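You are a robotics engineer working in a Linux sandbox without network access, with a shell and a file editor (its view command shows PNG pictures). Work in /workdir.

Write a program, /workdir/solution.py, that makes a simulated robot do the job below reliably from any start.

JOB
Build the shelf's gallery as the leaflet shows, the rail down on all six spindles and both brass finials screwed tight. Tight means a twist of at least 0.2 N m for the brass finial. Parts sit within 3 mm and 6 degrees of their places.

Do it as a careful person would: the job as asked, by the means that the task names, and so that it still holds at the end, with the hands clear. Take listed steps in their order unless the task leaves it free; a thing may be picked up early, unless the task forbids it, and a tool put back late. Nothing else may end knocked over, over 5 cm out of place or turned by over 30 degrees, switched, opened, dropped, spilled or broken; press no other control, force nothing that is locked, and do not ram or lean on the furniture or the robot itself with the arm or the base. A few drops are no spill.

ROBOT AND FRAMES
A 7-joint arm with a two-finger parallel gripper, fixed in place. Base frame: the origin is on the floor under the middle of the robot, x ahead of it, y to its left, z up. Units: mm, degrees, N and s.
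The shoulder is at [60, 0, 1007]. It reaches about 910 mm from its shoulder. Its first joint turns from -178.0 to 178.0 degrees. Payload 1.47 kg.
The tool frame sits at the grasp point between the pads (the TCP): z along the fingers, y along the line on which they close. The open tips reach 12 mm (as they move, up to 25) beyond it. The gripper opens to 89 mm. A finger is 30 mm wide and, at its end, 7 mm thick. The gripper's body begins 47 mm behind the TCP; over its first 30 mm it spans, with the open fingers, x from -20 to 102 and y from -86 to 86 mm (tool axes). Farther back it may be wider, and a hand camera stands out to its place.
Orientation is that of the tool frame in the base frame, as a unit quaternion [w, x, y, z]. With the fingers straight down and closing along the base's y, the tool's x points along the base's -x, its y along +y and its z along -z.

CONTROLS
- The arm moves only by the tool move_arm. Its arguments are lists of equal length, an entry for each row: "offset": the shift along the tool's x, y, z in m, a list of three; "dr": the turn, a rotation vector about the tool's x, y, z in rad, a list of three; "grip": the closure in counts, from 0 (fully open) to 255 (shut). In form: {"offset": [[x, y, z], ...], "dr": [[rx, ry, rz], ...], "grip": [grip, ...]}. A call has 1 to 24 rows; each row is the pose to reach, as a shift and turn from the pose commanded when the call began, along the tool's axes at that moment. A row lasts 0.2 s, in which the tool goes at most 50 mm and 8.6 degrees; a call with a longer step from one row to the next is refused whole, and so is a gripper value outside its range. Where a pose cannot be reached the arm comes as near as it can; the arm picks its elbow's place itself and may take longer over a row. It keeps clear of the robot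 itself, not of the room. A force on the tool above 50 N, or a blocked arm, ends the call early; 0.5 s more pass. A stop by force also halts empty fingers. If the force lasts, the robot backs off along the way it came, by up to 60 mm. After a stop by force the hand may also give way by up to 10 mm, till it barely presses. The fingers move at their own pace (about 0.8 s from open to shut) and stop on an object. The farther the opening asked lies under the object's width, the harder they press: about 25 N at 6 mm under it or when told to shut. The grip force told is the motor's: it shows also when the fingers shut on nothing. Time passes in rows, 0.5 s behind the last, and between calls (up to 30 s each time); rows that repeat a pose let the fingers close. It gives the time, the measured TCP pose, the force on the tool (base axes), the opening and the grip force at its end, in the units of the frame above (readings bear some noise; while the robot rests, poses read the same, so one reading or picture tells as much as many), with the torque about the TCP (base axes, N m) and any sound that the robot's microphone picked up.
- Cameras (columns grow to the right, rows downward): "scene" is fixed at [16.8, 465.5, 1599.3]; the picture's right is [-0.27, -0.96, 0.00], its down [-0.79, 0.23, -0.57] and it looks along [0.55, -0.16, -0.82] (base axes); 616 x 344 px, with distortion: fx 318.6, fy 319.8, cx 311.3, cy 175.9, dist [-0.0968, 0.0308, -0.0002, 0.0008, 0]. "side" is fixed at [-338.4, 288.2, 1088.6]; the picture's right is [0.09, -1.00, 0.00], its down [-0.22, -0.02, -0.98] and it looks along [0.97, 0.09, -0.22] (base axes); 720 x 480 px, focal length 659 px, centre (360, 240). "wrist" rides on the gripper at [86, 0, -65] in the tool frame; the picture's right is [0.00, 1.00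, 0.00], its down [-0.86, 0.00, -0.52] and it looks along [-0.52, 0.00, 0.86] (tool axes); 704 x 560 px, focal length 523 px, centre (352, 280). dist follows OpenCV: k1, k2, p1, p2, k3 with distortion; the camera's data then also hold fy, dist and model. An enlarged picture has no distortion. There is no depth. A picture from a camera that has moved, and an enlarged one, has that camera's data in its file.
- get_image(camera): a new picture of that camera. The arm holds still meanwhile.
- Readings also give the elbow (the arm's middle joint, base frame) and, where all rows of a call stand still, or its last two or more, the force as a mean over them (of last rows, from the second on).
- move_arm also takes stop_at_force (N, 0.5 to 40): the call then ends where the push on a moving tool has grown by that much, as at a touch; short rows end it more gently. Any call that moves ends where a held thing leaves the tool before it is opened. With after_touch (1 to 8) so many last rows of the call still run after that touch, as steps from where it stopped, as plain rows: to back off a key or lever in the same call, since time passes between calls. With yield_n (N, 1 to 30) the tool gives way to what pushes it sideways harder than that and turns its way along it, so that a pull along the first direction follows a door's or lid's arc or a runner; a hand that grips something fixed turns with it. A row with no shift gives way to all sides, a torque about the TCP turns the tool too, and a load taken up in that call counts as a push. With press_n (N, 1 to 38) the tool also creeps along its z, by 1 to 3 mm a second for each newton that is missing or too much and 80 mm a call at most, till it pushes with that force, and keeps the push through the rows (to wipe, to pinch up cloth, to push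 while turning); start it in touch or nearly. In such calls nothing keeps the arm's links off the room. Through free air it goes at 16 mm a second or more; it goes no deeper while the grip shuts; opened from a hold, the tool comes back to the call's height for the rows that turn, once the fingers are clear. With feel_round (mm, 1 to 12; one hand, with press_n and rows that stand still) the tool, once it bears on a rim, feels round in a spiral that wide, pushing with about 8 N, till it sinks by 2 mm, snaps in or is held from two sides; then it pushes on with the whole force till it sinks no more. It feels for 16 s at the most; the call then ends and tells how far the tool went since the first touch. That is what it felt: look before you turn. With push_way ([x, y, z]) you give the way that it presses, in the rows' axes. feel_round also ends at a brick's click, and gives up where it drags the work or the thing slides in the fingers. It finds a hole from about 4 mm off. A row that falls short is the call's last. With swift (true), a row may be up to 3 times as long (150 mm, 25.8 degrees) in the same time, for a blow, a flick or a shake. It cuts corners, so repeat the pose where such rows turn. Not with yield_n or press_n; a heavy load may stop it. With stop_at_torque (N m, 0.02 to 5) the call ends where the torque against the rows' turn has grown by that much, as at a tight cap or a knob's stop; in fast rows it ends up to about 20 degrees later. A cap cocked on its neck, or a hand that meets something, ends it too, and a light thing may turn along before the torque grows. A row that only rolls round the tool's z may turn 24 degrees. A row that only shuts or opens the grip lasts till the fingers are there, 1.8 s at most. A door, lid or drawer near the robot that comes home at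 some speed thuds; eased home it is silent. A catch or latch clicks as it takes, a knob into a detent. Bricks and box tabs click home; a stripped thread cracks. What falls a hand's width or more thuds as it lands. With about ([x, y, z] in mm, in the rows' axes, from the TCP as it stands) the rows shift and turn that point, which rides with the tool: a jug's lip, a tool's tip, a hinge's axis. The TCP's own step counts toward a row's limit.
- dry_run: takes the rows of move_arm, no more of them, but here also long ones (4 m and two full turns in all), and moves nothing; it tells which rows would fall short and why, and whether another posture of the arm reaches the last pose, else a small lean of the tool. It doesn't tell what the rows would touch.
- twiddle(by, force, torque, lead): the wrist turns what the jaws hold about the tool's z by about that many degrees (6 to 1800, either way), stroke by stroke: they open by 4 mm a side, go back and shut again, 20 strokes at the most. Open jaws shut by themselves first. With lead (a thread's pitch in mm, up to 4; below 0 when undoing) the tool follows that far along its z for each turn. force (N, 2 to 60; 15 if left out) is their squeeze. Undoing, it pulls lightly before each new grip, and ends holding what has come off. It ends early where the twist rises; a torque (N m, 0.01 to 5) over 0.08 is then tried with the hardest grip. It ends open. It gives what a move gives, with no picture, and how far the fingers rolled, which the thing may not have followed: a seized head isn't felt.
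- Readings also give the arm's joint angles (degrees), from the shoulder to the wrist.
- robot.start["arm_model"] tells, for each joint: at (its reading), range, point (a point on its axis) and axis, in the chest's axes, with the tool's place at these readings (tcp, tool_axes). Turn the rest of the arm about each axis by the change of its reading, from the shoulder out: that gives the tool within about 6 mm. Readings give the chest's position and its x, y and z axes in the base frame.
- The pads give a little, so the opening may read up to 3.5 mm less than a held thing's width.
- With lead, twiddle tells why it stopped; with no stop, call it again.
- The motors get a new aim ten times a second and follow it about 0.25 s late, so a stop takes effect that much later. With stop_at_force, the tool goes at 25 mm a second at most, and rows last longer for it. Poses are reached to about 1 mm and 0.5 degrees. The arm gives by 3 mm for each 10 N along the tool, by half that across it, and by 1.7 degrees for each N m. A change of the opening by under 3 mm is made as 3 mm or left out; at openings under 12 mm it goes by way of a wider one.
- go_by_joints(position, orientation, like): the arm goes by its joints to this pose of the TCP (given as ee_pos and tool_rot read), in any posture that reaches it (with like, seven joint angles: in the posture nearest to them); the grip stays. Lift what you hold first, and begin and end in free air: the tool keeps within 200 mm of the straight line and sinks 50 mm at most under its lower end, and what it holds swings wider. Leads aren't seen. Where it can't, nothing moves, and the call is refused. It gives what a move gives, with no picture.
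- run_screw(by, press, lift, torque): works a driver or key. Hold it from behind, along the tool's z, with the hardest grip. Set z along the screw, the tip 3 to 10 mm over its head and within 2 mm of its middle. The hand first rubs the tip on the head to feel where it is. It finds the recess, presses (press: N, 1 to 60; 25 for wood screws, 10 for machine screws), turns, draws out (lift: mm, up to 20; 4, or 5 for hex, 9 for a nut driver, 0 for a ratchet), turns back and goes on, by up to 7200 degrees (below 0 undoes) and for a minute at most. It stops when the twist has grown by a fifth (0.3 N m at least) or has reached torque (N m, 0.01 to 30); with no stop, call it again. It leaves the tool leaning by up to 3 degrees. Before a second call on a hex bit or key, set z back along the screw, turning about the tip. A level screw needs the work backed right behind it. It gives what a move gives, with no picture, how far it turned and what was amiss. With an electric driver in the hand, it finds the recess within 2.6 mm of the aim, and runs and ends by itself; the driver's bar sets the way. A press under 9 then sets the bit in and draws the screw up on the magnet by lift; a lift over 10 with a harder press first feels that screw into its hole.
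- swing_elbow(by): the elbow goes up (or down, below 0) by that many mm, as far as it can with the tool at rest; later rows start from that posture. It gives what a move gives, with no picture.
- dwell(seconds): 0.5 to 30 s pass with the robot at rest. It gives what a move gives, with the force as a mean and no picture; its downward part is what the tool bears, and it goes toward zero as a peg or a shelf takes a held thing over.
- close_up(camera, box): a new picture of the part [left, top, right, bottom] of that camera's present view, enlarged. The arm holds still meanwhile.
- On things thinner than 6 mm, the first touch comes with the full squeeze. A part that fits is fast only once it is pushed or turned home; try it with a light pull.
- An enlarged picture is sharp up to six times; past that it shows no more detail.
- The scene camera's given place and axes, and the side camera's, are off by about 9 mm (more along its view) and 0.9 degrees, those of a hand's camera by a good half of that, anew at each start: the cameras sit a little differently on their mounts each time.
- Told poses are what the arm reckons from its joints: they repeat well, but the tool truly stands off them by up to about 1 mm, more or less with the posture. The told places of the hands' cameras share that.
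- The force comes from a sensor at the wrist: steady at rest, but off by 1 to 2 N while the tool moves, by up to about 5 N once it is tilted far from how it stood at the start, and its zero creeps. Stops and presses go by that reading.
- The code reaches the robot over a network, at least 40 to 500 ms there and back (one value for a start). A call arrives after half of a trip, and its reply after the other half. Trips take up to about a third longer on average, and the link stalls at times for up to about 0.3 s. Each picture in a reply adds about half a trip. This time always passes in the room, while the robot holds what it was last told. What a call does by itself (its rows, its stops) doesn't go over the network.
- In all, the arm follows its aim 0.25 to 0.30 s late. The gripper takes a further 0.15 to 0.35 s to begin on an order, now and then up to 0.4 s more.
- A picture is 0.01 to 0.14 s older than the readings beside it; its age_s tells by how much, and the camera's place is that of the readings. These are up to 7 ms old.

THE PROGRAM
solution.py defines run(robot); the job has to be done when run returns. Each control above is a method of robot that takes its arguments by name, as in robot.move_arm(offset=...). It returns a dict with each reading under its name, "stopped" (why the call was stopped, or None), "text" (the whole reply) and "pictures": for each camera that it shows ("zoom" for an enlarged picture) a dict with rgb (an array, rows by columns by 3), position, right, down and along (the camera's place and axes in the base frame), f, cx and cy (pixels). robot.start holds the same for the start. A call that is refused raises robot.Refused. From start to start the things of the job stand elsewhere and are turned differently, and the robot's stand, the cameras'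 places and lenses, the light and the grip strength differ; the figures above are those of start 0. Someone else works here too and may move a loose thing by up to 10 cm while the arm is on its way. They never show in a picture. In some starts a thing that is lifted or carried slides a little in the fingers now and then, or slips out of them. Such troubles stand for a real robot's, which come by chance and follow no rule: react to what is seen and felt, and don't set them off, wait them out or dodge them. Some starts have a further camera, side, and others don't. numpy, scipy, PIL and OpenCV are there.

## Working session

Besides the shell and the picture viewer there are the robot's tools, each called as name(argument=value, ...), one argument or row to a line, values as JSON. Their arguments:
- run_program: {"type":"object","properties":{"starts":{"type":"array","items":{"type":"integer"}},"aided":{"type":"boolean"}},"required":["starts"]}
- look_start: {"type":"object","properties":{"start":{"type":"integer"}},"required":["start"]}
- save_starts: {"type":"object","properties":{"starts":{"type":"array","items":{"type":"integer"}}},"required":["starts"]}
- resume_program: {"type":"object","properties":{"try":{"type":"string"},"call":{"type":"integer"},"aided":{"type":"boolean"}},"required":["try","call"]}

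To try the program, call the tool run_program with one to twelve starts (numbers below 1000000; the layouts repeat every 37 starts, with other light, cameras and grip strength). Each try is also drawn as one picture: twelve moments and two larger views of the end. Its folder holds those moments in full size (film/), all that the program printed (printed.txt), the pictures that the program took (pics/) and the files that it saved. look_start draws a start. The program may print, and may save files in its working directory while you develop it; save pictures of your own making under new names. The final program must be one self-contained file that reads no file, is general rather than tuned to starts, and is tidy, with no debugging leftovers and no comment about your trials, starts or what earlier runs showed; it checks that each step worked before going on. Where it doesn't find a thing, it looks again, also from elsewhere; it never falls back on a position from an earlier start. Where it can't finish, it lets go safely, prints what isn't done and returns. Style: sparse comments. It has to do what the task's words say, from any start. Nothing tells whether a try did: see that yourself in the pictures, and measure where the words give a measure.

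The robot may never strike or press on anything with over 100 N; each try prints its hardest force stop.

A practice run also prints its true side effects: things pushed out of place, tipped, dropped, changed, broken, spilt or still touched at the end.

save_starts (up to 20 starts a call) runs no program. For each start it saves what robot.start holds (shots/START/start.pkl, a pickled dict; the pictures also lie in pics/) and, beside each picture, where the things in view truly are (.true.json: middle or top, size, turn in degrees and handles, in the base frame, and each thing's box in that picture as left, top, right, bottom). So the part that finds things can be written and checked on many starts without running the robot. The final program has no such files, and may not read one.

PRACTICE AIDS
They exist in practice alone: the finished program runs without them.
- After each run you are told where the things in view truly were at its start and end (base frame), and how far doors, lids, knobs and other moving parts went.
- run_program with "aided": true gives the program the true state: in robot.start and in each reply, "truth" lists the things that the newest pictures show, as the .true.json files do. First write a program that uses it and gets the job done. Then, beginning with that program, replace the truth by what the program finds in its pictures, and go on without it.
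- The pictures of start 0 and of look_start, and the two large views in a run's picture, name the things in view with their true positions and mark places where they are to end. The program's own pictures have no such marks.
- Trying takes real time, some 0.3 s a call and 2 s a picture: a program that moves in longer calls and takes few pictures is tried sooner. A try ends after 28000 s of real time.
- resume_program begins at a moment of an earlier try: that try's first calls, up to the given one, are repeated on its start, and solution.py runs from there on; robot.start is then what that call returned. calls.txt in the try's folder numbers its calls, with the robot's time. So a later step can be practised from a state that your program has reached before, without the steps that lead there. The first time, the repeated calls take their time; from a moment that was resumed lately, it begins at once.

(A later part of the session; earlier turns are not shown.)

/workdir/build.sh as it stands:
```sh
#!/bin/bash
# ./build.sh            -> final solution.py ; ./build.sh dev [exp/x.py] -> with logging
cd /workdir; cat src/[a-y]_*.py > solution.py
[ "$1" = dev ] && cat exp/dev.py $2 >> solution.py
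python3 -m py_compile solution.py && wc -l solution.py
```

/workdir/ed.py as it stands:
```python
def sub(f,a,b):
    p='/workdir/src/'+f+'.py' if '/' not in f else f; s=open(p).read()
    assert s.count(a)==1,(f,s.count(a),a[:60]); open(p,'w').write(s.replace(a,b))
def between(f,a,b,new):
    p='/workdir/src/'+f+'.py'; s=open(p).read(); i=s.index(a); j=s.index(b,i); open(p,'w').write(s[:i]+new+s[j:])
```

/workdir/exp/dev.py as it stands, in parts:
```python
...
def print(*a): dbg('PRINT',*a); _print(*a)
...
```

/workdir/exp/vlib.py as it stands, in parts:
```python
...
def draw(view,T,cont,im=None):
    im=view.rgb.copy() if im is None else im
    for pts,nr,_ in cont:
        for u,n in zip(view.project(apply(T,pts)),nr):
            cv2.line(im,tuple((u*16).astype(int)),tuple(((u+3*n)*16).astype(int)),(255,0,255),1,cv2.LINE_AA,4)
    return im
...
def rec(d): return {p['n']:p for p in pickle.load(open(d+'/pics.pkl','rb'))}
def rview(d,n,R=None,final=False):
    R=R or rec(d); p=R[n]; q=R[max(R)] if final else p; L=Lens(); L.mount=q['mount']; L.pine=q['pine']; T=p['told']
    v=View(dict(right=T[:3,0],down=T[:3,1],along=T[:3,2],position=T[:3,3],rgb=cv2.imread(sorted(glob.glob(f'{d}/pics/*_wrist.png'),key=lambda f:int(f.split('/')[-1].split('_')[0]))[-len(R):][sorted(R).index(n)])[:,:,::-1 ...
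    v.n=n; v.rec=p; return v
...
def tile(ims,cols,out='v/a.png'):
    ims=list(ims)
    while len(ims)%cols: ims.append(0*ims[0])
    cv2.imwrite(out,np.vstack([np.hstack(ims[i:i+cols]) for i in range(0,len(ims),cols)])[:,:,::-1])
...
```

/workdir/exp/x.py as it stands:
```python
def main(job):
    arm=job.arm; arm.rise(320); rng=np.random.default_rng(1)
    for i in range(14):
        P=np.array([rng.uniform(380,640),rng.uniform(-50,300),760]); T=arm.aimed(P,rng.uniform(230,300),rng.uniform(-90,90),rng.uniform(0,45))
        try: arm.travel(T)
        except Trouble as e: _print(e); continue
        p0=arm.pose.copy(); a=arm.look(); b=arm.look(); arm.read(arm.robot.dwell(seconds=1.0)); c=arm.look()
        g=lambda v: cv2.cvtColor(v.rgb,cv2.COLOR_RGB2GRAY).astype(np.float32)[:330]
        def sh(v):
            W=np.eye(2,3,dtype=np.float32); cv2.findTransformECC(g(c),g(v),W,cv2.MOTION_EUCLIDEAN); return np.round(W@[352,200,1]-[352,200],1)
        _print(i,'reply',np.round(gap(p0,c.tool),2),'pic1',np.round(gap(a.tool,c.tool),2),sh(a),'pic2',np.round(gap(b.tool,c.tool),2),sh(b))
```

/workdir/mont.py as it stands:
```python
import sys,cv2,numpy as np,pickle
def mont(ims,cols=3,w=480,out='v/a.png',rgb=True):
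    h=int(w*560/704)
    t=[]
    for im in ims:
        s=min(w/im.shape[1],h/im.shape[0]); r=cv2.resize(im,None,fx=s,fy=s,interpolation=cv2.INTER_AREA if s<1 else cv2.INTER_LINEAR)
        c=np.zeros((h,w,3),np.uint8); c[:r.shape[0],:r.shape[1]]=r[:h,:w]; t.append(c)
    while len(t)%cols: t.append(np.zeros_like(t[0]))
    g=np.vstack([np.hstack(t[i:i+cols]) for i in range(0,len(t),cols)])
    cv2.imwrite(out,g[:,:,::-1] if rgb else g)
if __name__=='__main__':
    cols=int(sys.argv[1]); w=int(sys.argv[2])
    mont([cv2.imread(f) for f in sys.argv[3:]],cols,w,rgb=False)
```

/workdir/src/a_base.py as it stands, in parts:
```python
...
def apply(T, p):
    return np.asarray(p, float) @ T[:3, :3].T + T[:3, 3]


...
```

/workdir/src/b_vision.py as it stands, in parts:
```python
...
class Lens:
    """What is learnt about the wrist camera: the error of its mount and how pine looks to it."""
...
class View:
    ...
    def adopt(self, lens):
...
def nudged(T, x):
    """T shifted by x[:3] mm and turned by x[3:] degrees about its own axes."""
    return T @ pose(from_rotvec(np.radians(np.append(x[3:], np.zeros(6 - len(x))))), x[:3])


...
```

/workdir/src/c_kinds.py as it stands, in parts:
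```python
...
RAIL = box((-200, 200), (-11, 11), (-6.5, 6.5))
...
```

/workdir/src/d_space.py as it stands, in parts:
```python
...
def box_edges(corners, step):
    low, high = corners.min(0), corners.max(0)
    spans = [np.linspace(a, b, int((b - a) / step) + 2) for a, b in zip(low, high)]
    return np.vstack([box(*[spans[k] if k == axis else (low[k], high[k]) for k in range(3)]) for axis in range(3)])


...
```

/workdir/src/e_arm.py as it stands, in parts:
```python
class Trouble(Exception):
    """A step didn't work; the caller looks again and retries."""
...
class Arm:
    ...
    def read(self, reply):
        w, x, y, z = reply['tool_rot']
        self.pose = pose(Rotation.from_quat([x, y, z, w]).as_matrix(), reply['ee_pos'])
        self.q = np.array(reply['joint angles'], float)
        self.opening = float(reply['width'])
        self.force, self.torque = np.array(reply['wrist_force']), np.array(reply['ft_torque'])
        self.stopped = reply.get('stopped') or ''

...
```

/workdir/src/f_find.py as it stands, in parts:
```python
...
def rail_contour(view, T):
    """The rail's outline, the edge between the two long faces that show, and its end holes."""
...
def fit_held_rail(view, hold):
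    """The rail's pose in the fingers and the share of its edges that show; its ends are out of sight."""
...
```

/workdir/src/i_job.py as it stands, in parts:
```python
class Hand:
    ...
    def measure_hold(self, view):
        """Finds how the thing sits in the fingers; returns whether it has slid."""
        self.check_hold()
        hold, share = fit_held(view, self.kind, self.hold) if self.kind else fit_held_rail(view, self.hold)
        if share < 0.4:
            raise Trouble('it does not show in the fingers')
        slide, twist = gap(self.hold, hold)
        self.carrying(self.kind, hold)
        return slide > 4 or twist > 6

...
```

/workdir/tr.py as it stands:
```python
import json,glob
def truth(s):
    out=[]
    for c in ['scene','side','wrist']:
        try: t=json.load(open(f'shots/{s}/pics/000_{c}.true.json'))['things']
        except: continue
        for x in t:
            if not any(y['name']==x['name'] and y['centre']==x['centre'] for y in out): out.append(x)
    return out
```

```bash
cd /workdir && cat > /tmp/b.py <<'E'
exec(open('exp/vlib.py').read())
ims=[]
for d,i in (('runs/047_start73',1),('runs/047_start84',0),('runs/046_start29',2)):
    R=rec(d); n=[n for n in sorted(R) if R[n]['hold'] is not None and R[n]['kind'] is None][i]
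    v=rview(d,n,R); hold=R[n]['hold']
    L=Lens(); L.mount=R[n]['mount']; L.pine=R[n]['pine']; v.hand=v.hand+[apply(hold,box_edges(RAIL,15))]; v.adopt(L)
    h,s=fit_held_rail(v,hold); print(n,v.opening,R[n]['width'],hold[:3].round(2).tolist())
    print([ (r,round(float(fit_held_rail(v,nudged(hold,[0,0,0,r]))[1]),2)) for r in (-30,-20,-12,-6,0,6,12,20,30)])
    ims+=[draw(v,v.tool@h,rail_contour(v,v.tool@h))]
tile([cv2.resize(i,(528,420),interpolation=cv2.INTER_AREA) for i in ims],3)
E
python3 /tmp/b.py; for r in 047_start73 047_start84; do W=150 ./lg $r | grep -A14 "rail_grasp.*open3[78]" | grep -v "take_stock\|audit\|track_sh" | head -32; done
```

```text
135 23.5 25.3306114463023 [[-1.0, 0.0, 0.0, -0.22], [-0.0, -0.92, 0.39, 0.18], [0.0, 0.39, 0.92, 22.29]]
[(-30, 0.55), (-20, 0.6), (-12, 0.62), (-6, 0.7), (0, 0.43), (6, 0.41), (12, 0.45), (20, 0.44), (30, 0.44)]
53 22.7 24.839536792580578 [[1.0, -0.0, -0.0, -0.07], [-0.0, -0.96, -0.29, -0.76], [0.0, 0.29, -0.96, 20.64]]
[(-30, 0.59), (-20, 0.59), (-12, 0.59), (-6, 0.6), (0, 0.6), (6, 0.77), (12, 0.79), (20, 0.79), (30, 0.78)]
177 23.6 25.3306114463023 [[1.0, -0.0, 0.0, 0.19], [0.0, 0.92, -0.39, 0.11], [0.0, 0.39, 0.92, 23.67]]
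[(-30, 0.82), (-20, 0.82), (-12, 0.82), (-6, 0.81), (0, 0.61), (6, 0.61), (12, 0.61), (20, 0.62), (30, 0.65)]
< rail_grasp (161.20 G(psi0 lean10 x0 z20 open38.839536792580574 w25))  4s
#42 2  p [ 29.4 388.5 896.7] F [0.3 0.5 0.3] w 39.2 
hover fit share 1.00 d [-0.    0.31 -0.3 ] r [-0.38  0.02  0.  ] [45]
#46 1  p [159.9 338.7 824.9] F [0.3 0.5 0.2] w 39.2 
#47 17 {'sf': 4.0} p [167.8 345.2 769.5] F [0.5 0.5 0.2] w 39.2 
#48 2  p [168.2 345.9 770.8] F [1.3 1.2 2.5] w 24.9 
#49 8  p [167.9 345.3 825.7] F [ 0.5  0.9 -0.3] w 24.9 
> lay_rail list64
route [54, 70, 69, 41] turn 43
< measure_hold True rail hold [-1.61 -0.26 26.84] pitch 10.0 
#55 1  p [306.8 288.6 815.4] F [ 0.4  0.4 -0.2] w 22.7 
#56 14 {'sf': 2.5} p [306.2 288.6 799.9] F [ 0.1  0.6 -0.3] w 22.4 stopped in row 6: TOUCH
< land 12.56  10s
#57 2  p [306.4 289.5 799.9] F [0.2 0.5 0. ] w 31.1 
#58 4  p [317.7 300.3 853.1] F [0.5 0.5 0.4] w 31.1 
```

View /workdir/v/a.png

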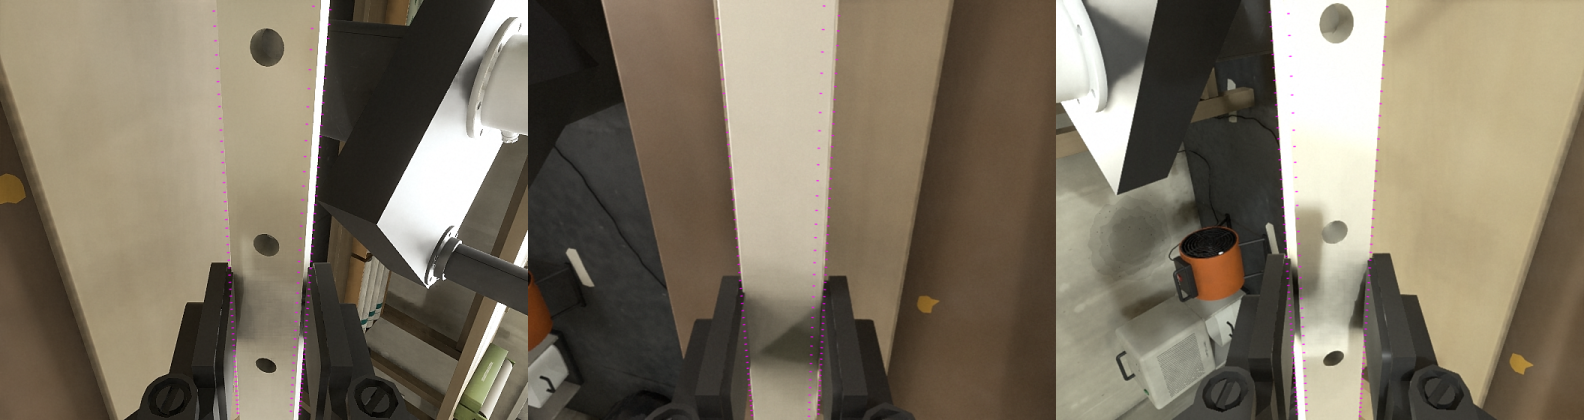

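```bash
cd /workdir && PYTHONPATH=. python3 - <<'E'
from ed import *
sub('i_job','''        if share < 0.4:
            raise Trouble('it does not show in the fingers')''','''        if share < (0.4 if self.kind else 0.3):
            raise Trouble('it does not show in the fingers')''')
E
sed -i 's/ restage:/ lay:$(grep -c "> lay_rail" $d\/log.txt) restage:/' sm; ./build.sh dev
```

```text
2313 solution.py
```

run_program(
  starts=[160,197,234,177,214,184,221,193,171,178,181,189],
  aided=true,
)

```text
start 160: the program ran to its end; ended at 1138 s after 414 calls; force stops 0; side effects: none; picture: runs/056_start160/film.png
truly, at the start (base frame, mm): pine shelf board middle [530.0, 322.0, 791.0], turned -46.0 degrees; white gallery spindle middle [198.0, 488.0, 787.0], turned -45.0 degrees; green gallery spindle middle [247.0, 439.0, 787.0], turned -45.0 degrees; white gallery spindle middle [240.0, 530.0, 787.0], turned -45.0 degrees; gallery post middle [217.0, 615.0, 751.0], turned -135.0 degrees; white gallery spindle middle [654.0, 31.0, 787.0], turned -43.0 degrees; green gallery spindle middle [705.0, -17.0, 787.0], turned -43.0 degrees; white gallery spindle middle [695.0, 74.0, 787.0], turned -43.0 degrees; gallery post middle [592.0, 51.0, 768.0], turned 154.0 degrees; gallery rail middle [378.0, 150.0, 751.0], turned 136.0 degrees; brass finial middle [357.0, 604.0, 752.0], turned -7.0 degrees; brass finial middle [856.0, 45.0, 752.0], turned -58.0 degrees; spindle board middle [261.0, 502.0, 749.0], turned -45.0 degrees
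truly, at the end (base frame, mm): pine shelf board middle [523.0, 323.0, 791.0], turned -47.0 degrees; white gallery spindle middle [480.0, 318.0, 790.0], turned -77.0 degrees; green gallery spindle middle [444.0, 356.0, 790.0], turned -62.0 degrees; white gallery spindle middle [408.0, 394.0, 790.0], turned -47.0 degrees; gallery post middle [374.0, 431.0, 790.0], turned 156.0 degrees; white gallery spindle middle [515.0, 280.0, 790.0], turned -17.0 degrees; green gallery spindle middle [550.0, 242.0, 790.0], turned -16.0 degrees; white gallery spindle middle [587.0, 205.0, 790.0], turned -31.0 degrees; gallery post middle [622.0, 166.0, 790.0], turned 170.0 degrees; gallery rail middle [497.0, 299.0, 825.0], turned 133.0 degrees; brass finial middle [373.0, 432.0, 847.0], turned -174.0 degrees; brass finial middle [622.0, 166.0, 847.0], turned -110.0 degrees; spindle board middle [261.0, 502.0, 749.0], turned -45.0 degrees; rail board middle [445.0, 169.0, 748.0], turned -41.0 degrees; shelf leaflet middle [774.0, 439.0, 873.0], turned -41.0 degrees
the gallery is built

start 197: the program ran to its end; ended at 1107 s after 459 calls; force stops 0; side effects: none; picture: runs/056_start197/film.png
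truly, at the start (base frame, mm): pine shelf board middle [530.0, 322.0, 791.0], turned -46.0 degrees; white gallery spindle middle [198.0, 488.0, 787.0], turned -45.0 degrees; green gallery spindle middle [247.0, 439.0, 787.0], turned -45.0 degrees; white gallery spindle middle [240.0, 530.0, 787.0], turned -45.0 degrees; gallery post middle [217.0, 615.0, 751.0], turned -135.0 degrees; white gallery spindle middle [654.0, 31.0, 787.0], turned -43.0 degrees; green gallery spindle middle [705.0, -17.0, 787.0], turned -43.0 degrees; white gallery spindle middle [695.0, 74.0, 787.0], turned -43.0 degrees; gallery post middle [592.0, 51.0, 768.0], turned 154.0 degrees; gallery rail middle [378.0, 150.0, 751.0], turned 136.0 degrees; brass finial middle [357.0, 604.0, 752.0], turned -7.0 degrees; brass finial middle [856.0, 45.0, 752.0], turned -58.0 degrees; spindle board middle [261.0, 502.0, 749.0], turned -45.0 degrees; rail board middle [445.0, 169.0, 748.0], turned -41.0 degrees
truly, at the end (base frame, mm): pine shelf board middle [526.0, 319.0, 791.0], turned -46.0 degrees; white gallery spindle middle [483.0, 314.0, 790.0], turned -61.0 degrees; green gallery spindle middle [447.0, 351.0, 790.0], turned -61.0 degrees; white gallery spindle middle [410.0, 389.0, 790.0], turned -46.0 degrees; gallery post middle [374.0, 426.0, 790.0], turned 157.0 degrees; white gallery spindle middle [519.0, 277.0, 790.0], turned -15.0 degrees; green gallery spindle middle [555.0, 239.0, 790.0], turned -15.0 degrees; white gallery spindle middle [591.0, 201.0, 790.0], turned -30.0 degrees; gallery post middle [627.0, 164.0, 790.0], turned 172.0 degrees; gallery rail middle [502.0, 295.0, 825.0], turned 134.0 degrees; brass finial middle [375.0, 426.0, 847.0], turned -169.0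 degrees; brass finial middle [627.0, 164.0, 847.0], turned 179.0 degrees; baluster board middle [717.0, 47.0, 749.0], turned -43.0 degrees; rail board middle [445.0, 169.0, 748.0], turned -41.0 degrees; shelf leaflet middle [774.0, 439.0, 873.0], turned -41.0 degrees
looking again: the arm was stopped: the held thing left the tool; the commanded pose is now the measured one
the gallery is built

start 234: the program ran to its end; ended at 1232 s after 466 calls; force stops 0; side effects: none; picture: runs/056_start234/film.png
truly, at the start (base frame, mm): pine shelf board middle [530.0, 322.0, 791.0], turned -46.0 degrees; white gallery spindle middle [198.0, 488.0, 787.0], turned -45.0 degrees; green gallery spindle middle [247.0, 439.0, 787.0], turned -45.0 degrees; white gallery spindle middle [240.0, 530.0, 787.0], turned -45.0 degrees; gallery post middle [217.0, 615.0, 751.0], turned -135.0 degrees; white gallery spindle middle [654.0, 31.0, 787.0], turned -43.0 degrees; green gallery spindle middle [705.0, -17.0, 787.0], turned -43.0 degrees; white gallery spindle middle [695.0, 74.0, 787.0], turned -43.0 degrees; gallery post middle [592.0, 51.0, 768.0], turned 154.0 degrees; gallery rail middle [378.0, 150.0, 751.0], turned 136.0 degrees; brass finial middle [357.0, 604.0, 752.0], turned -7.0 degrees; brass finial middle [856.0, 45.0, 752.0], turned -58.0 degrees; rail board middle [445.0, 169.0, 748.0], turned -41.0 degrees; spindle board middle [261.0, 502.0, 749.0], turned -45.0 degrees
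truly, at the end (base frame, mm): pine shelf board middle [522.0, 318.0, 791.0], turned -46.0 degrees; white gallery spindle middle [479.0, 313.0, 790.0], turned -77.0 degrees; green gallery spindle middle [443.0, 350.0, 790.0], turned -61.0 degrees; white gallery spindle middle [406.0, 388.0, 790.0], turned -46.0 degrees; gallery post middle [371.0, 425.0, 790.0], turned 156.0 degrees; white gallery spindle middle [515.0, 275.0, 790.0], turned -15.0 degrees; green gallery spindle middle [551.0, 238.0, 790.0], turned -16.0 degrees; white gallery spindle middle [587.0, 200.0, 790.0], turned -30.0 degrees; gallery post middle [623.0, 162.0, 790.0], turned 172.0 degrees; gallery rail middle [496.0, 293.0, 825.0], turned 134.0 degrees; brass finial middle [371.0, 425.0, 847.0], turned -174.0 degrees; brass finial middle [622.0, 163.0, 847.0], turned -126.0 degrees; rail board middle [445.0, 169.0, 748.0], turned -41.0 degrees; baluster board middle [717.0, 47.0, 749.0], turned -43.0 degrees; shelf leaflet middle [774.0, 439.0, 873.0], turned -41.0 degrees
the gallery is built

start 177: the program ran to its end; ended at 1319 s after 502 calls; force stops 0; side effects: none; picture: runs/056_start177/film.png
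truly, at the start (base frame, mm): pine shelf board middle [468.0, 321.0, 791.0], turned -43.0 degrees; white gallery spindle middle [225.0, 558.0, 787.0], turned -43.0 degrees; green gallery spindle middle [276.0, 510.0, 787.0], turned -43.0 degrees; white gallery spindle middle [266.0, 602.0, 787.0], turned -43.0 degrees; gallery post middle [228.0, 512.0, 777.0], turned 52.0 degrees; white gallery spindle middle [615.0, 71.0, 787.0], turned -45.0 degrees; green gallery spindle middle [665.0, 21.0, 787.0], turned -45.0 degrees; white gallery spindle middle [658.0, 113.0, 787.0], turned -45.0 degrees; gallery post middle [749.0, 193.0, 768.0], turned -134.0 degrees; gallery rail middle [378.0, 134.0, 746.0], turned -47.0 degrees; brass finial middle [222.0, 643.0, 752.0], turned 163.0 degrees; brass finial middle [638.0, -53.0, 752.0], turned -104.0 degrees; spindle board middle [288.0, 574.0, 749.0], turned -43.0 degrees
truly, at the end (base frame, mm): pine shelf board middle [463.0, 320.0, 791.0], turned -43.0 degrees; white gallery spindle middle [345.0, 382.0, 790.0], turned -41.0 degrees; green gallery spindle middle [383.0, 347.0, 790.0], turned -58.0 degrees; white gallery spindle middle [421.0, 312.0, 790.0], turned -71.0 degrees; gallery post middle [307.0, 418.0, 790.0], turned 39.0 degrees; white gallery spindle middle [459.0, 276.0, 790.0], turned -13.0 degrees; green gallery spindle middle [497.0, 241.0, 790.0], turned -12.0 degrees; white gallery spindle middle [535.0, 205.0, 790.0], turned -56.0 degrees; gallery post middle [573.0, 171.0, 790.0], turned -125.0 degrees; gallery rail middle [439.0, 294.0, 825.0], turned -43.0 degrees; brass finial middle [306.0, 417.0, 847.0], turned 134.0 degrees; brass finial middle [573.0, 170.0, 847.0], turned 92.0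 degrees; spindle board middle [288.0, 574.0, 749.0], turned -43.0 degrees; rail board middle [359.0, 234.0, 748.0], turned -47.0 degrees; shelf leaflet middle [698.0, 490.0, 873.0], turned -52.0 degrees
the gallery is built

start 214: the program ran to its end; ended at 1367 s after 528 calls; force stops 0; side effects: none; picture: runs/056_start214/film.png
truly, at the start (base frame, mm): pine shelf board middle [468.0, 321.0, 791.0], turned -43.0 degrees; white gallery spindle middle [225.0, 558.0, 787.0], turned -43.0 degrees; green gallery spindle middle [276.0, 510.0, 787.0], turned -43.0 degrees; white gallery spindle middle [266.0, 602.0, 787.0], turned -43.0 degrees; gallery post middle [228.0, 512.0, 777.0], turned 52.0 degrees; white gallery spindle middle [615.0, 71.0, 787.0], turned -45.0 degrees; green gallery spindle middle [665.0, 21.0, 787.0], turned -45.0 degrees; white gallery spindle middle [658.0, 113.0, 787.0], turned -45.0 degrees; gallery post middle [749.0, 193.0, 768.0], turned -134.0 degrees; gallery rail middle [378.0, 134.0, 746.0], turned -47.0 degrees; brass finial middle [222.0, 643.0, 752.0], turned 163.0 degrees; brass finial middle [638.0, -53.0, 752.0], turned -104.0 degrees; rail board middle [359.0, 234.0, 748.0], turned -47.0 degrees; shelf leaflet middle [698.0, 490.0, 873.0], turned -52.0 degrees; baluster board middle [679.0, 85.0, 749.0], turned -45.0 degrees; spindle board middle [288.0, 574.0, 749.0], turned -43.0 degrees
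truly, at the end (base frame, mm): pine shelf board middle [467.0, 322.0, 791.0], turned -43.0 degrees; white gallery spindle middle [348.0, 385.0, 790.0], turned -41.0 degrees; green gallery spindle middle [386.0, 350.0, 790.0], turned -57.0 degrees; white gallery spindle middle [424.0, 315.0, 790.0], turned -71.0 degrees; gallery post middle [309.0, 421.0, 790.0], turned 40.0 degrees; white gallery spindle middle [462.0, 279.0, 790.0], turned -13.0 degrees; green gallery spindle middle [500.0, 244.0, 790.0], turned -13.0 degrees; white gallery spindle middle [538.0, 208.0, 790.0], turned -43.0 degrees; gallery post middle [576.0, 173.0, 790.0], turned -141.0 degrees; gallery rail middle [443.0, 296.0, 825.0], turned 137.0 degrees; brass finial middle [309.0, 420.0, 847.0], turned 135.0 degrees; brass finial middle [576.0, 173.0, 847.0], turned -142.0 degrees; baluster board middle [679.0, 85.0, 749.0], turned -45.0 degrees; rail board middle [359.0, 234.0, 748.0], turned -47.0 degrees; shelf leaflet middle [698.0, 490.0, 873.0], turned -52.0 degrees
the gallery is built

start 184: the program ran to its end; ended at 1384 s after 548 calls; force stops 0; side effects: none; picture: runs/056_start184/film.png
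truly, at the start (base frame, mm): pine shelf board middle [474.0, 403.0, 791.0], turned -45.0 degrees; white gallery spindle middle [162.0, 594.0, 787.0], turned -45.0 degrees; green gallery spindle middle [212.0, 545.0, 787.0], turned -45.0 degrees; white gallery spindle middle [205.0, 636.0, 787.0], turned -45.0 degrees; gallery post middle [268.0, 641.0, 777.0], turned 68.0 degrees; white gallery spindle middle [615.0, 142.0, 787.0], turned -45.0 degrees; green gallery spindle middle [665.0, 92.0, 787.0], turned -45.0 degrees; white gallery spindle middle [658.0, 184.0, 787.0], turned -45.0 degrees; gallery post middle [779.0, 132.0, 768.0], turned 88.0 degrees; gallery rail middle [369.0, 208.0, 746.0], turned 138.0 degrees; brass finial middle [156.0, 541.0, 761.0], turned 35.0 degrees; brass finial middle [775.0, 195.0, 761.0], turned -21.0 degrees; rail board middle [368.0, 297.0, 748.0], turned -45.0 degrees
truly, at the end (base frame, mm): pine shelf board middle [472.0, 401.0, 791.0], turned -45.0 degrees; white gallery spindle middle [355.0, 469.0, 790.0], turned -46.0 degrees; green gallery spindle middle [393.0, 432.0, 790.0], turned -75.0 degrees; white gallery spindle middle [429.0, 395.0, 790.0], turned -75.0 degrees; gallery post middle [318.0, 505.0, 790.0], turned 52.0 degrees; white gallery spindle middle [466.0, 358.0, 790.0], turned -15.0 degrees; green gallery spindle middle [503.0, 322.0, 790.0], turned -29.0 degrees; white gallery spindle middle [540.0, 285.0, 790.0], turned -45.0 degrees; gallery post middle [576.0, 248.0, 790.0], turned 112.0 degrees; gallery rail middle [447.0, 377.0, 825.0], turned 135.0 degrees; brass finial middle [319.0, 505.0, 847.0], turned -67.0 degrees; brass finial middle [576.0, 248.0, 847.0], turned -71.0 degrees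; rail board middle [367.0, 297.0, 748.0], turned -45.0 degrees; spindle board middle [226.0, 608.0, 749.0], turned -45.0 degrees; shelf leaflet middle [678.0, 608.0, 873.0], turned -45.0 degrees
looking again: the arm was stopped: the held thing left the tool; the commanded pose is now the measured one
the gallery is built

start 221: the program ran to its end; ended at 1591 s after 586 calls; force stops 0; side effects: none; picture: runs/056_start221/film.png
truly, at the start (base frame, mm): pine shelf board middle [474.0, 403.0, 791.0], turned -45.0 degrees; white gallery spindle middle [162.0, 594.0, 787.0], turned -45.0 degrees; green gallery spindle middle [212.0, 545.0, 787.0], turned -45.0 degrees; white gallery spindle middle [205.0, 636.0, 787.0], turned -45.0 degrees; gallery post middle [268.0, 641.0, 777.0], turned 68.0 degrees; white gallery spindle middle [615.0, 142.0, 787.0], turned -45.0 degrees; green gallery spindle middle [665.0, 92.0, 787.0], turned -45.0 degrees; white gallery spindle middle [658.0, 184.0, 787.0], turned -45.0 degrees; gallery post middle [779.0, 132.0, 768.0], turned 88.0 degrees; gallery rail middle [369.0, 208.0, 746.0], turned 138.0 degrees; brass finial middle [156.0, 541.0, 761.0], turned 35.0 degrees; brass finial middle [775.0, 195.0, 761.0], turned -21.0 degrees; spindle board middle [226.0, 608.0, 749.0], turned -45.0 degrees; rail board middle [368.0, 297.0, 748.0], turned -45.0 degrees
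truly, at the end (base frame, mm): pine shelf board middle [471.0, 400.0, 791.0], turned -45.0 degrees; white gallery spindle middle [428.0, 393.0, 790.0], turned -74.0 degrees; green gallery spindle middle [391.0, 429.0, 790.0], turned -75.0 degrees; white gallery spindle middle [354.0, 466.0, 790.0], turned -45.0 degrees; gallery post middle [317.0, 503.0, 790.0], turned 52.0 degrees; white gallery spindle middle [464.0, 356.0, 790.0], turned -15.0 degrees; green gallery spindle middle [502.0, 320.0, 790.0], turned -30.0 degrees; white gallery spindle middle [538.0, 284.0, 790.0], turned -44.0 degrees; gallery post middle [576.0, 247.0, 790.0], turned 98.0 degrees; gallery rail middle [445.0, 375.0, 825.0], turned 135.0 degrees; brass finial middle [317.0, 503.0, 847.0], turned 94.0 degrees; brass finial middle [575.0, 247.0, 847.0], turned -71.0 degrees; baluster board middle [679.0, 155.0, 749.0], turned -45.0 degrees; rail board middle [368.0, 297.0, 748.0], turned -45.0 degrees; shelf leaflet middle [678.0, 608.0, 873.0], turned -45.0 degrees
the gallery is built

start 193: the program ran to its end; ended at 1392 s after 495 calls; force stops 0; side effects: none; picture: runs/056_start193/film.png
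truly, at the start (base frame, mm): pine shelf board middle [519.0, 454.0, 791.0], turned -48.0 degrees; white gallery spindle middle [198.0, 629.0, 787.0], turned -45.0 degrees; green gallery spindle middle [247.0, 580.0, 787.0], turned -45.0 degrees; white gallery spindle middle [240.0, 672.0, 787.0], turned -45.0 degrees; gallery post middle [117.0, 598.0, 751.0], turned 135.0 degrees; white gallery spindle middle [630.0, 162.0, 787.0], turned -64.0 degrees; green gallery spindle middle [660.0, 99.0, 787.0], turned -64.0 degrees; white gallery spindle middle [684.0, 188.0, 787.0], turned -64.0 degrees; gallery post middle [787.0, 123.0, 777.0], turned -163.0 degrees; gallery rail middle [384.0, 319.0, 763.0], turned -49.0 degrees; brass finial middle [196.0, 709.0, 752.0], turned -134.0 degrees; brass finial middle [615.0, 246.0, 752.0], turned -105.0 degrees; baluster board middle [694.0, 155.0, 749.0], turned -64.0 degrees; rail board middle [384.0, 319.0, 748.0], turned -49.0 degrees
truly, at the end (base frame, mm): pine shelf board middle [515.0, 449.0, 791.0], turned -48.0 degrees; white gallery spindle middle [472.0, 445.0, 790.0], turned -63.0 degrees; green gallery spindle middle [437.0, 485.0, 790.0], turned -63.0 degrees; white gallery spindle middle [402.0, 523.0, 790.0], turned -63.0 degrees; gallery post middle [367.0, 561.0, 790.0], turned -85.0 degrees; white gallery spindle middle [577.0, 330.0, 790.0], turned -65.0 degrees; green gallery spindle middle [542.0, 368.0, 790.0], turned -32.0 degrees; white gallery spindle middle [507.0, 407.0, 790.0], turned -35.0 degrees; gallery post middle [611.0, 291.0, 790.0], turned -150.0 degrees; gallery rail middle [490.0, 427.0, 825.0], turned -48.0 degrees; brass finial middle [367.0, 561.0, 847.0], turned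 168.0 degrees; brass finial middle [612.0, 291.0, 847.0], turned 49.0 degrees; baluster board middle [694.0, 155.0, 749.0], turned -64.0 degrees; rail board middle [384.0, 319.0, 748.0], turned -49.0 degrees; shelf leaflet middle [802.0, 552.0, 873.0], turned -43.0 degrees
looking again: the finial is not tight
looking again: the finial is not tight
the gallery is built

start 171: the program ran to its end; ended at 1297 s after 569 calls; force stops 0; side effects: none; picture: runs/056_start171/film.png
truly, at the start (base frame, mm): pine shelf board middle [486.0, 403.0, 791.0], turned -45.0 degrees; white gallery spindle middle [162.0, 594.0, 787.0], turned -45.0 degrees; green gallery spindle middle [212.0, 545.0, 787.0], turned -45.0 degrees; white gallery spindle middle [205.0, 636.0, 787.0], turned -45.0 degrees; gallery post middle [355.0, 609.0, 768.0], turned -137.0 degrees; white gallery spindle middle [615.0, 142.0, 787.0], turned -45.0 degrees; green gallery spindle middle [665.0, 92.0, 787.0], turned -45.0 degrees; white gallery spindle middle [658.0, 184.0, 787.0], turned -45.0 degrees; gallery post middle [593.0, 42.0, 751.0], turned -42.0 degrees; gallery rail middle [325.0, 314.0, 762.0], turned -30.0 degrees; brass finial middle [291.0, 712.0, 752.0], turned 167.0 degrees; brass finial middle [757.0, 274.0, 752.0], turned -94.0 degrees; spindle board middle [226.0, 608.0, 749.0], turned -45.0 degrees
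truly, at the end (base frame, mm): pine shelf board middle [484.0, 402.0, 791.0], turned -45.0 degrees; white gallery spindle middle [441.0, 395.0, 790.0], turned -75.0 degrees; green gallery spindle middle [404.0, 432.0, 790.0], turned -84.0 degrees; white gallery spindle middle [367.0, 469.0, 790.0], turned -61.0 degrees; gallery post middle [330.0, 506.0, 790.0], turned -140.0 degrees; white gallery spindle middle [478.0, 358.0, 790.0], turned -15.0 degrees; green gallery spindle middle [515.0, 322.0, 790.0], turned -29.0 degrees; white gallery spindle middle [551.0, 285.0, 790.0], turned -44.0 degrees; gallery post middle [588.0, 249.0, 790.0], turned 38.0 degrees; gallery rail middle [459.0, 376.0, 825.0], turned -45.0 degrees; brass finial middle [331.0, 505.0, 847.0], turned 136.0 degrees; brass finial middle [588.0, 248.0, 847.0], turned 123.0 degrees; spindle board middle [225.0, 609.0, 749.0], turned -45.0 degrees; rail board middle [368.0, 297.0, 748.0], turned -45.0 degrees; shelf leaflet middle [678.0, 608.0, 873.0], turned -45.0 degrees
looking again: the arm was stopped: fell short
looking again: the arm was stopped: the held thing left the tool; the commanded pose is now the measured one
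looking again: no clear way for the arm
the gallery is built

start 178: the program ran to its end; ended at 1057 s after 400 calls; force stops 0; side effects: none; picture: runs/056_start178/film.png
truly, at the start (base frame, mm): pine shelf board middle [416.0, 435.0, 791.0], turned -37.0 degrees; white gallery spindle middle [101.0, 624.0, 787.0], turned -47.0 degrees; green gallery spindle middle [149.0, 573.0, 787.0], turned -47.0 degrees; white gallery spindle middle [145.0, 665.0, 787.0], turned -47.0 degrees; gallery post middle [-5.0, 548.0, 768.0], turned -45.0 degrees; white gallery spindle middle [527.0, 137.0, 787.0], turned -41.0 degrees; green gallery spindle middle [580.0, 91.0, 787.0], turned -41.0 degrees; white gallery spindle middle [567.0, 182.0, 787.0], turned -41.0 degrees; gallery post middle [756.0, 178.0, 768.0], turned 23.0 degrees; gallery rail middle [277.0, 309.0, 763.0], turned -41.0 degrees; brass finial middle [62.0, 674.0, 754.0], turned 122.0 degrees; brass finial middle [606.0, 64.0, 761.0], turned 74.0 degrees; rail board middle [277.0, 309.0, 748.0], turned -41.0 degrees; baluster board middle [590.0, 155.0, 749.0], turned -41.0 degrees
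truly, at the end (base frame, mm): pine shelf board middle [416.0, 430.0, 791.0], turned -37.0 degrees; white gallery spindle middle [375.0, 418.0, 790.0], turned -82.0 degrees; green gallery spindle middle [333.0, 449.0, 790.0], turned -69.0 degrees; white gallery spindle middle [292.0, 481.0, 790.0], turned -68.0 degrees; gallery post middle [251.0, 512.0, 790.0], turned -68.0 degrees; white gallery spindle middle [416.0, 386.0, 790.0], turned -2.0 degrees; green gallery spindle middle [457.0, 354.0, 790.0], turned -16.0 degrees; white gallery spindle middle [498.0, 323.0, 790.0], turned -31.0 degrees; gallery post middle [540.0, 291.0, 790.0], turned 47.0 degrees; gallery rail middle [395.0, 403.0, 825.0], turned -37.0 degrees; brass finial middle [250.0, 513.0, 847.0], turned 70.0 degrees; brass finial middle [539.0, 292.0, 847.0], turned 99.0 degrees; spindle board middle [162.0, 637.0, 749.0], turned -48.0 degrees; rail board middle [277.0, 309.0, 748.0], turned -41.0 degrees; shelf leaflet middle [567.0, 660.0, 873.0], turned -35.0 degrees
the gallery is built

start 181: the program ran to its end; ended at 1140 s after 400 calls; force stops 0; side effects: none; picture: runs/056_start181/film.png
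truly, at the start (base frame, mm): pine shelf board middle [535.0, 313.0, 791.0], turned -59.0 degrees; white gallery spindle middle [199.0, 485.0, 787.0], turned -46.0 degrees; green gallery spindle middle [248.0, 435.0, 787.0], turned -46.0 degrees; white gallery spindle middle [242.0, 527.0, 787.0], turned -46.0 degrees; gallery post middle [403.0, 553.0, 768.0], turned 39.0 degrees; white gallery spindle middle [632.0, -6.0, 787.0], turned -49.0 degrees; green gallery spindle middle [679.0, -58.0, 787.0], turned -49.0 degrees; white gallery spindle middle [677.0, 34.0, 787.0], turned -49.0 degrees; gallery post middle [770.0, 130.0, 768.0], turned -27.0 degrees; gallery rail middle [389.0, 174.0, 763.0], turned -43.0 degrees; brass finial middle [134.0, 464.0, 754.0], turned -136.0 degrees; brass finial middle [631.0, -65.0, 761.0], turned -73.0 degrees; rail board middle [389.0, 174.0, 748.0], turned -43.0 degrees; spindle board middle [263.0, 499.0, 749.0], turned -46.0 degrees; shelf leaflet middle [678.0, 525.0, 873.0], turned -51.0 degrees
truly, at the end (base frame, mm): pine shelf board middle [538.0, 307.0, 791.0], turned -58.0 degrees; white gallery spindle middle [494.0, 311.0, 790.0], turned -106.0 degrees; green gallery spindle middle [467.0, 356.0, 790.0], turned -59.0 degrees; white gallery spindle middle [440.0, 400.0, 790.0], turned -74.0 degrees; gallery post middle [412.0, 444.0, 790.0], turned 23.0 degrees; white gallery spindle middle [522.0, 267.0, 790.0], turned -16.0 degrees; green gallery spindle middle [549.0, 223.0, 790.0], turned -15.0 degrees; white gallery spindle middle [576.0, 178.0, 790.0], turned -45.0 degrees; gallery post middle [603.0, 134.0, 790.0], turned -26.0 degrees; gallery rail middle [508.0, 289.0, 825.0], turned -58.0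 degrees; brass finial middle [603.0, 134.0, 847.0], turned -54.0 degrees; brass finial middle [412.0, 444.0, 847.0], turned 31.0 degrees; baluster board middle [697.0, 5.0, 749.0], turned -49.0 degrees; rail board middle [389.0, 175.0, 748.0], turned -43.0 degrees; shelf leaflet middle [678.0, 525.0, 873.0], turned -51.0 degrees
the gallery is built

start 189: the program ran to its end; ended at 1103 s after 405 calls; force stops 0; side effects: none; picture: runs/056_start189/film.png
truly, at the start (base frame, mm): pine shelf board middle [549.0, 353.0, 791.0], turned -43.0 degrees; white gallery spindle middle [187.0, 532.0, 787.0], turned -51.0 degrees; green gallery spindle middle [232.0, 478.0, 787.0], turned -51.0 degrees; white gallery spindle middle [234.0, 570.0, 787.0], turned -51.0 degrees; gallery post middle [276.0, 397.0, 768.0], turned 49.0 degrees; white gallery spindle middle [691.0, -26.0, 787.0], turned -12.0 degrees; green gallery spindle middle [760.0, -40.0, 787.0], turned -12.0 degrees; white gallery spindle middle [704.0, 33.0, 787.0], turned -12.0 degrees; gallery post middle [792.0, 2.0, 777.0], turned -111.0 degrees; gallery rail middle [485.0, 257.0, 751.0], turned 132.0 degrees; brass finial middle [355.0, 660.0, 752.0], turned 22.0 degrees; brass finial middle [706.0, 127.0, 761.0], turned -120.0 degrees; rail board middle [438.0, 226.0, 748.0], turned -45.0 degrees; shelf leaflet middle [782.0, 469.0, 873.0], turned -63.0 degrees; baluster board middle [737.0, 21.0, 749.0], turned -12.0 degrees
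truly, at the end (base frame, mm): pine shelf board middle [548.0, 352.0, 791.0], turned -45.0 degrees; white gallery spindle middle [505.0, 346.0, 790.0], turned -106.0 degrees; green gallery spindle middle [469.0, 383.0, 790.0], turned -82.0 degrees; white gallery spindle middle [432.0, 420.0, 790.0], turned -51.0 degrees; gallery post middle [395.0, 456.0, 790.0], turned 24.0 degrees; white gallery spindle middle [542.0, 310.0, 790.0], turned 17.0 degrees; green gallery spindle middle [579.0, 273.0, 790.0], turned 17.0 degrees; white gallery spindle middle [616.0, 237.0, 790.0], turned 1.0 degrees; gallery post middle [653.0, 199.0, 790.0], turned -82.0 degrees; gallery rail middle [524.0, 329.0, 825.0], turned 135.0 degrees; brass finial middle [395.0, 456.0, 847.0], turned -166.0 degrees; brass finial middle [653.0, 199.0, 847.0], turned -38.0 degrees; spindle board middle [252.0, 540.0, 749.0], turned -51.0 degrees; rail board middle [438.0, 226.0, 748.0], turned -45.0 degrees; shelf leaflet middle [782.0, 469.0, 873.0], turned -63.0 degrees
the gallery is built
```

```bash
cd /workdir && ./sm 056 | cut -c1-420
```

```text
== 056_start160 END calls 414 pics 111 real 1610 cpu 118 rods:0 press:4 feel:0 lay:1 restage:2 astray:0 high:149
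303:the gallery is built|
== 056_start171 END calls 565 pics 152 real 1807 cpu 161 rods:1 press:8 feel:0 lay:0 restage:5 astray:0 high:150
188:the arm was stopped: fell short|358:the arm was stopped: the held thing left the tool|377:no clear way for the arm|432:the gallery is built|
== 056_start177 END calls 502 pics 144 real 1876 cpu 205 rods:0 press:3 feel:1 lay:3 restage:2 astray:0 high:126
359:the gallery is built|
== 056_start178 END calls 400 pics 103 real 1496 cpu 90 rods:0 press:5 feel:0 lay:0 restage:4 astray:0 high:132
318:the gallery is built|
== 056_start181 END calls 400 pics 103 real 1718 cpu 104 rods:2 press:9 feel:1 lay:0 restage:3 astray:1 high:157
318:the gallery is built|
== 056_start184 END calls 548 pics 155 real 1939 cpu 197 rods:5 press:3 feel:0 lay:3 restage:4 astray:0 high:124
73:the arm was stopped: the held thing left the tool|418:the gallery is built|
== 056_start189 END calls 405 pics 111 real 1739 cpu 130 rods:0 press:4 feel:0 lay:1 restage:2 astray:0 high:131
301:the gallery is built|
== 056_start193 END calls 494 pics 136 real 1887 cpu 149 rods:0 press:7 feel:2 lay:0 restage:4 astray:0 high:127
334:the finial is not tight|359:the finial is not tight|382:the gallery is built|
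== 056_start197 END calls 459 pics 124 real 1620 cpu 141 rods:0 press:3 feel:0 lay:1 restage:3 astray:1 high:149
278:the arm was stopped: the held thing left the tool|333:the gallery is built|
== 056_start214 END calls 528 pics 150 real 1929 cpu 220 rods:6 press:4 feel:0 lay:3 restage:2 astray:1 high:199
385:the gallery is built|
== 056_start221 END calls 585 pics 160 real 2319 cpu 197 rods:6 press:5 feel:0 lay:3 restage:4 astray:0 high:213
438:the gallery is built|
== 056_start234 END calls 465 pics 128 real 1893 cpu 187 rods:0 press:3 feel:1 lay:2 restage:2 astray:1 high:149
336:the gallery is built|
```

```bash
cd /workdir && ls && ls runs | tail -15 && wc -l src/*.py
```

```text
__pycache__
build.sh
ed.py
exp
lg
log.txt
mont.py
pics
resume.py
runs
shots
sm
solution.py
src
start0
tr.py
v
053_start98
054_start98
055_start98
056_start160
056_start171
056_start177
056_start178
056_start181
056_start184
056_start189
056_start193
056_start197
056_start214
056_start221
056_start234
   162 src/a_base.py
   291 src/b_vision.py
    59 src/c_kinds.py
   101 src/d_space.py
   249 src/e_arm.py
   371 src/f_find.py
   321 src/g_scene.py
   230 src/h_plan.py
   434 src/i_job.py
  2218 total
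```

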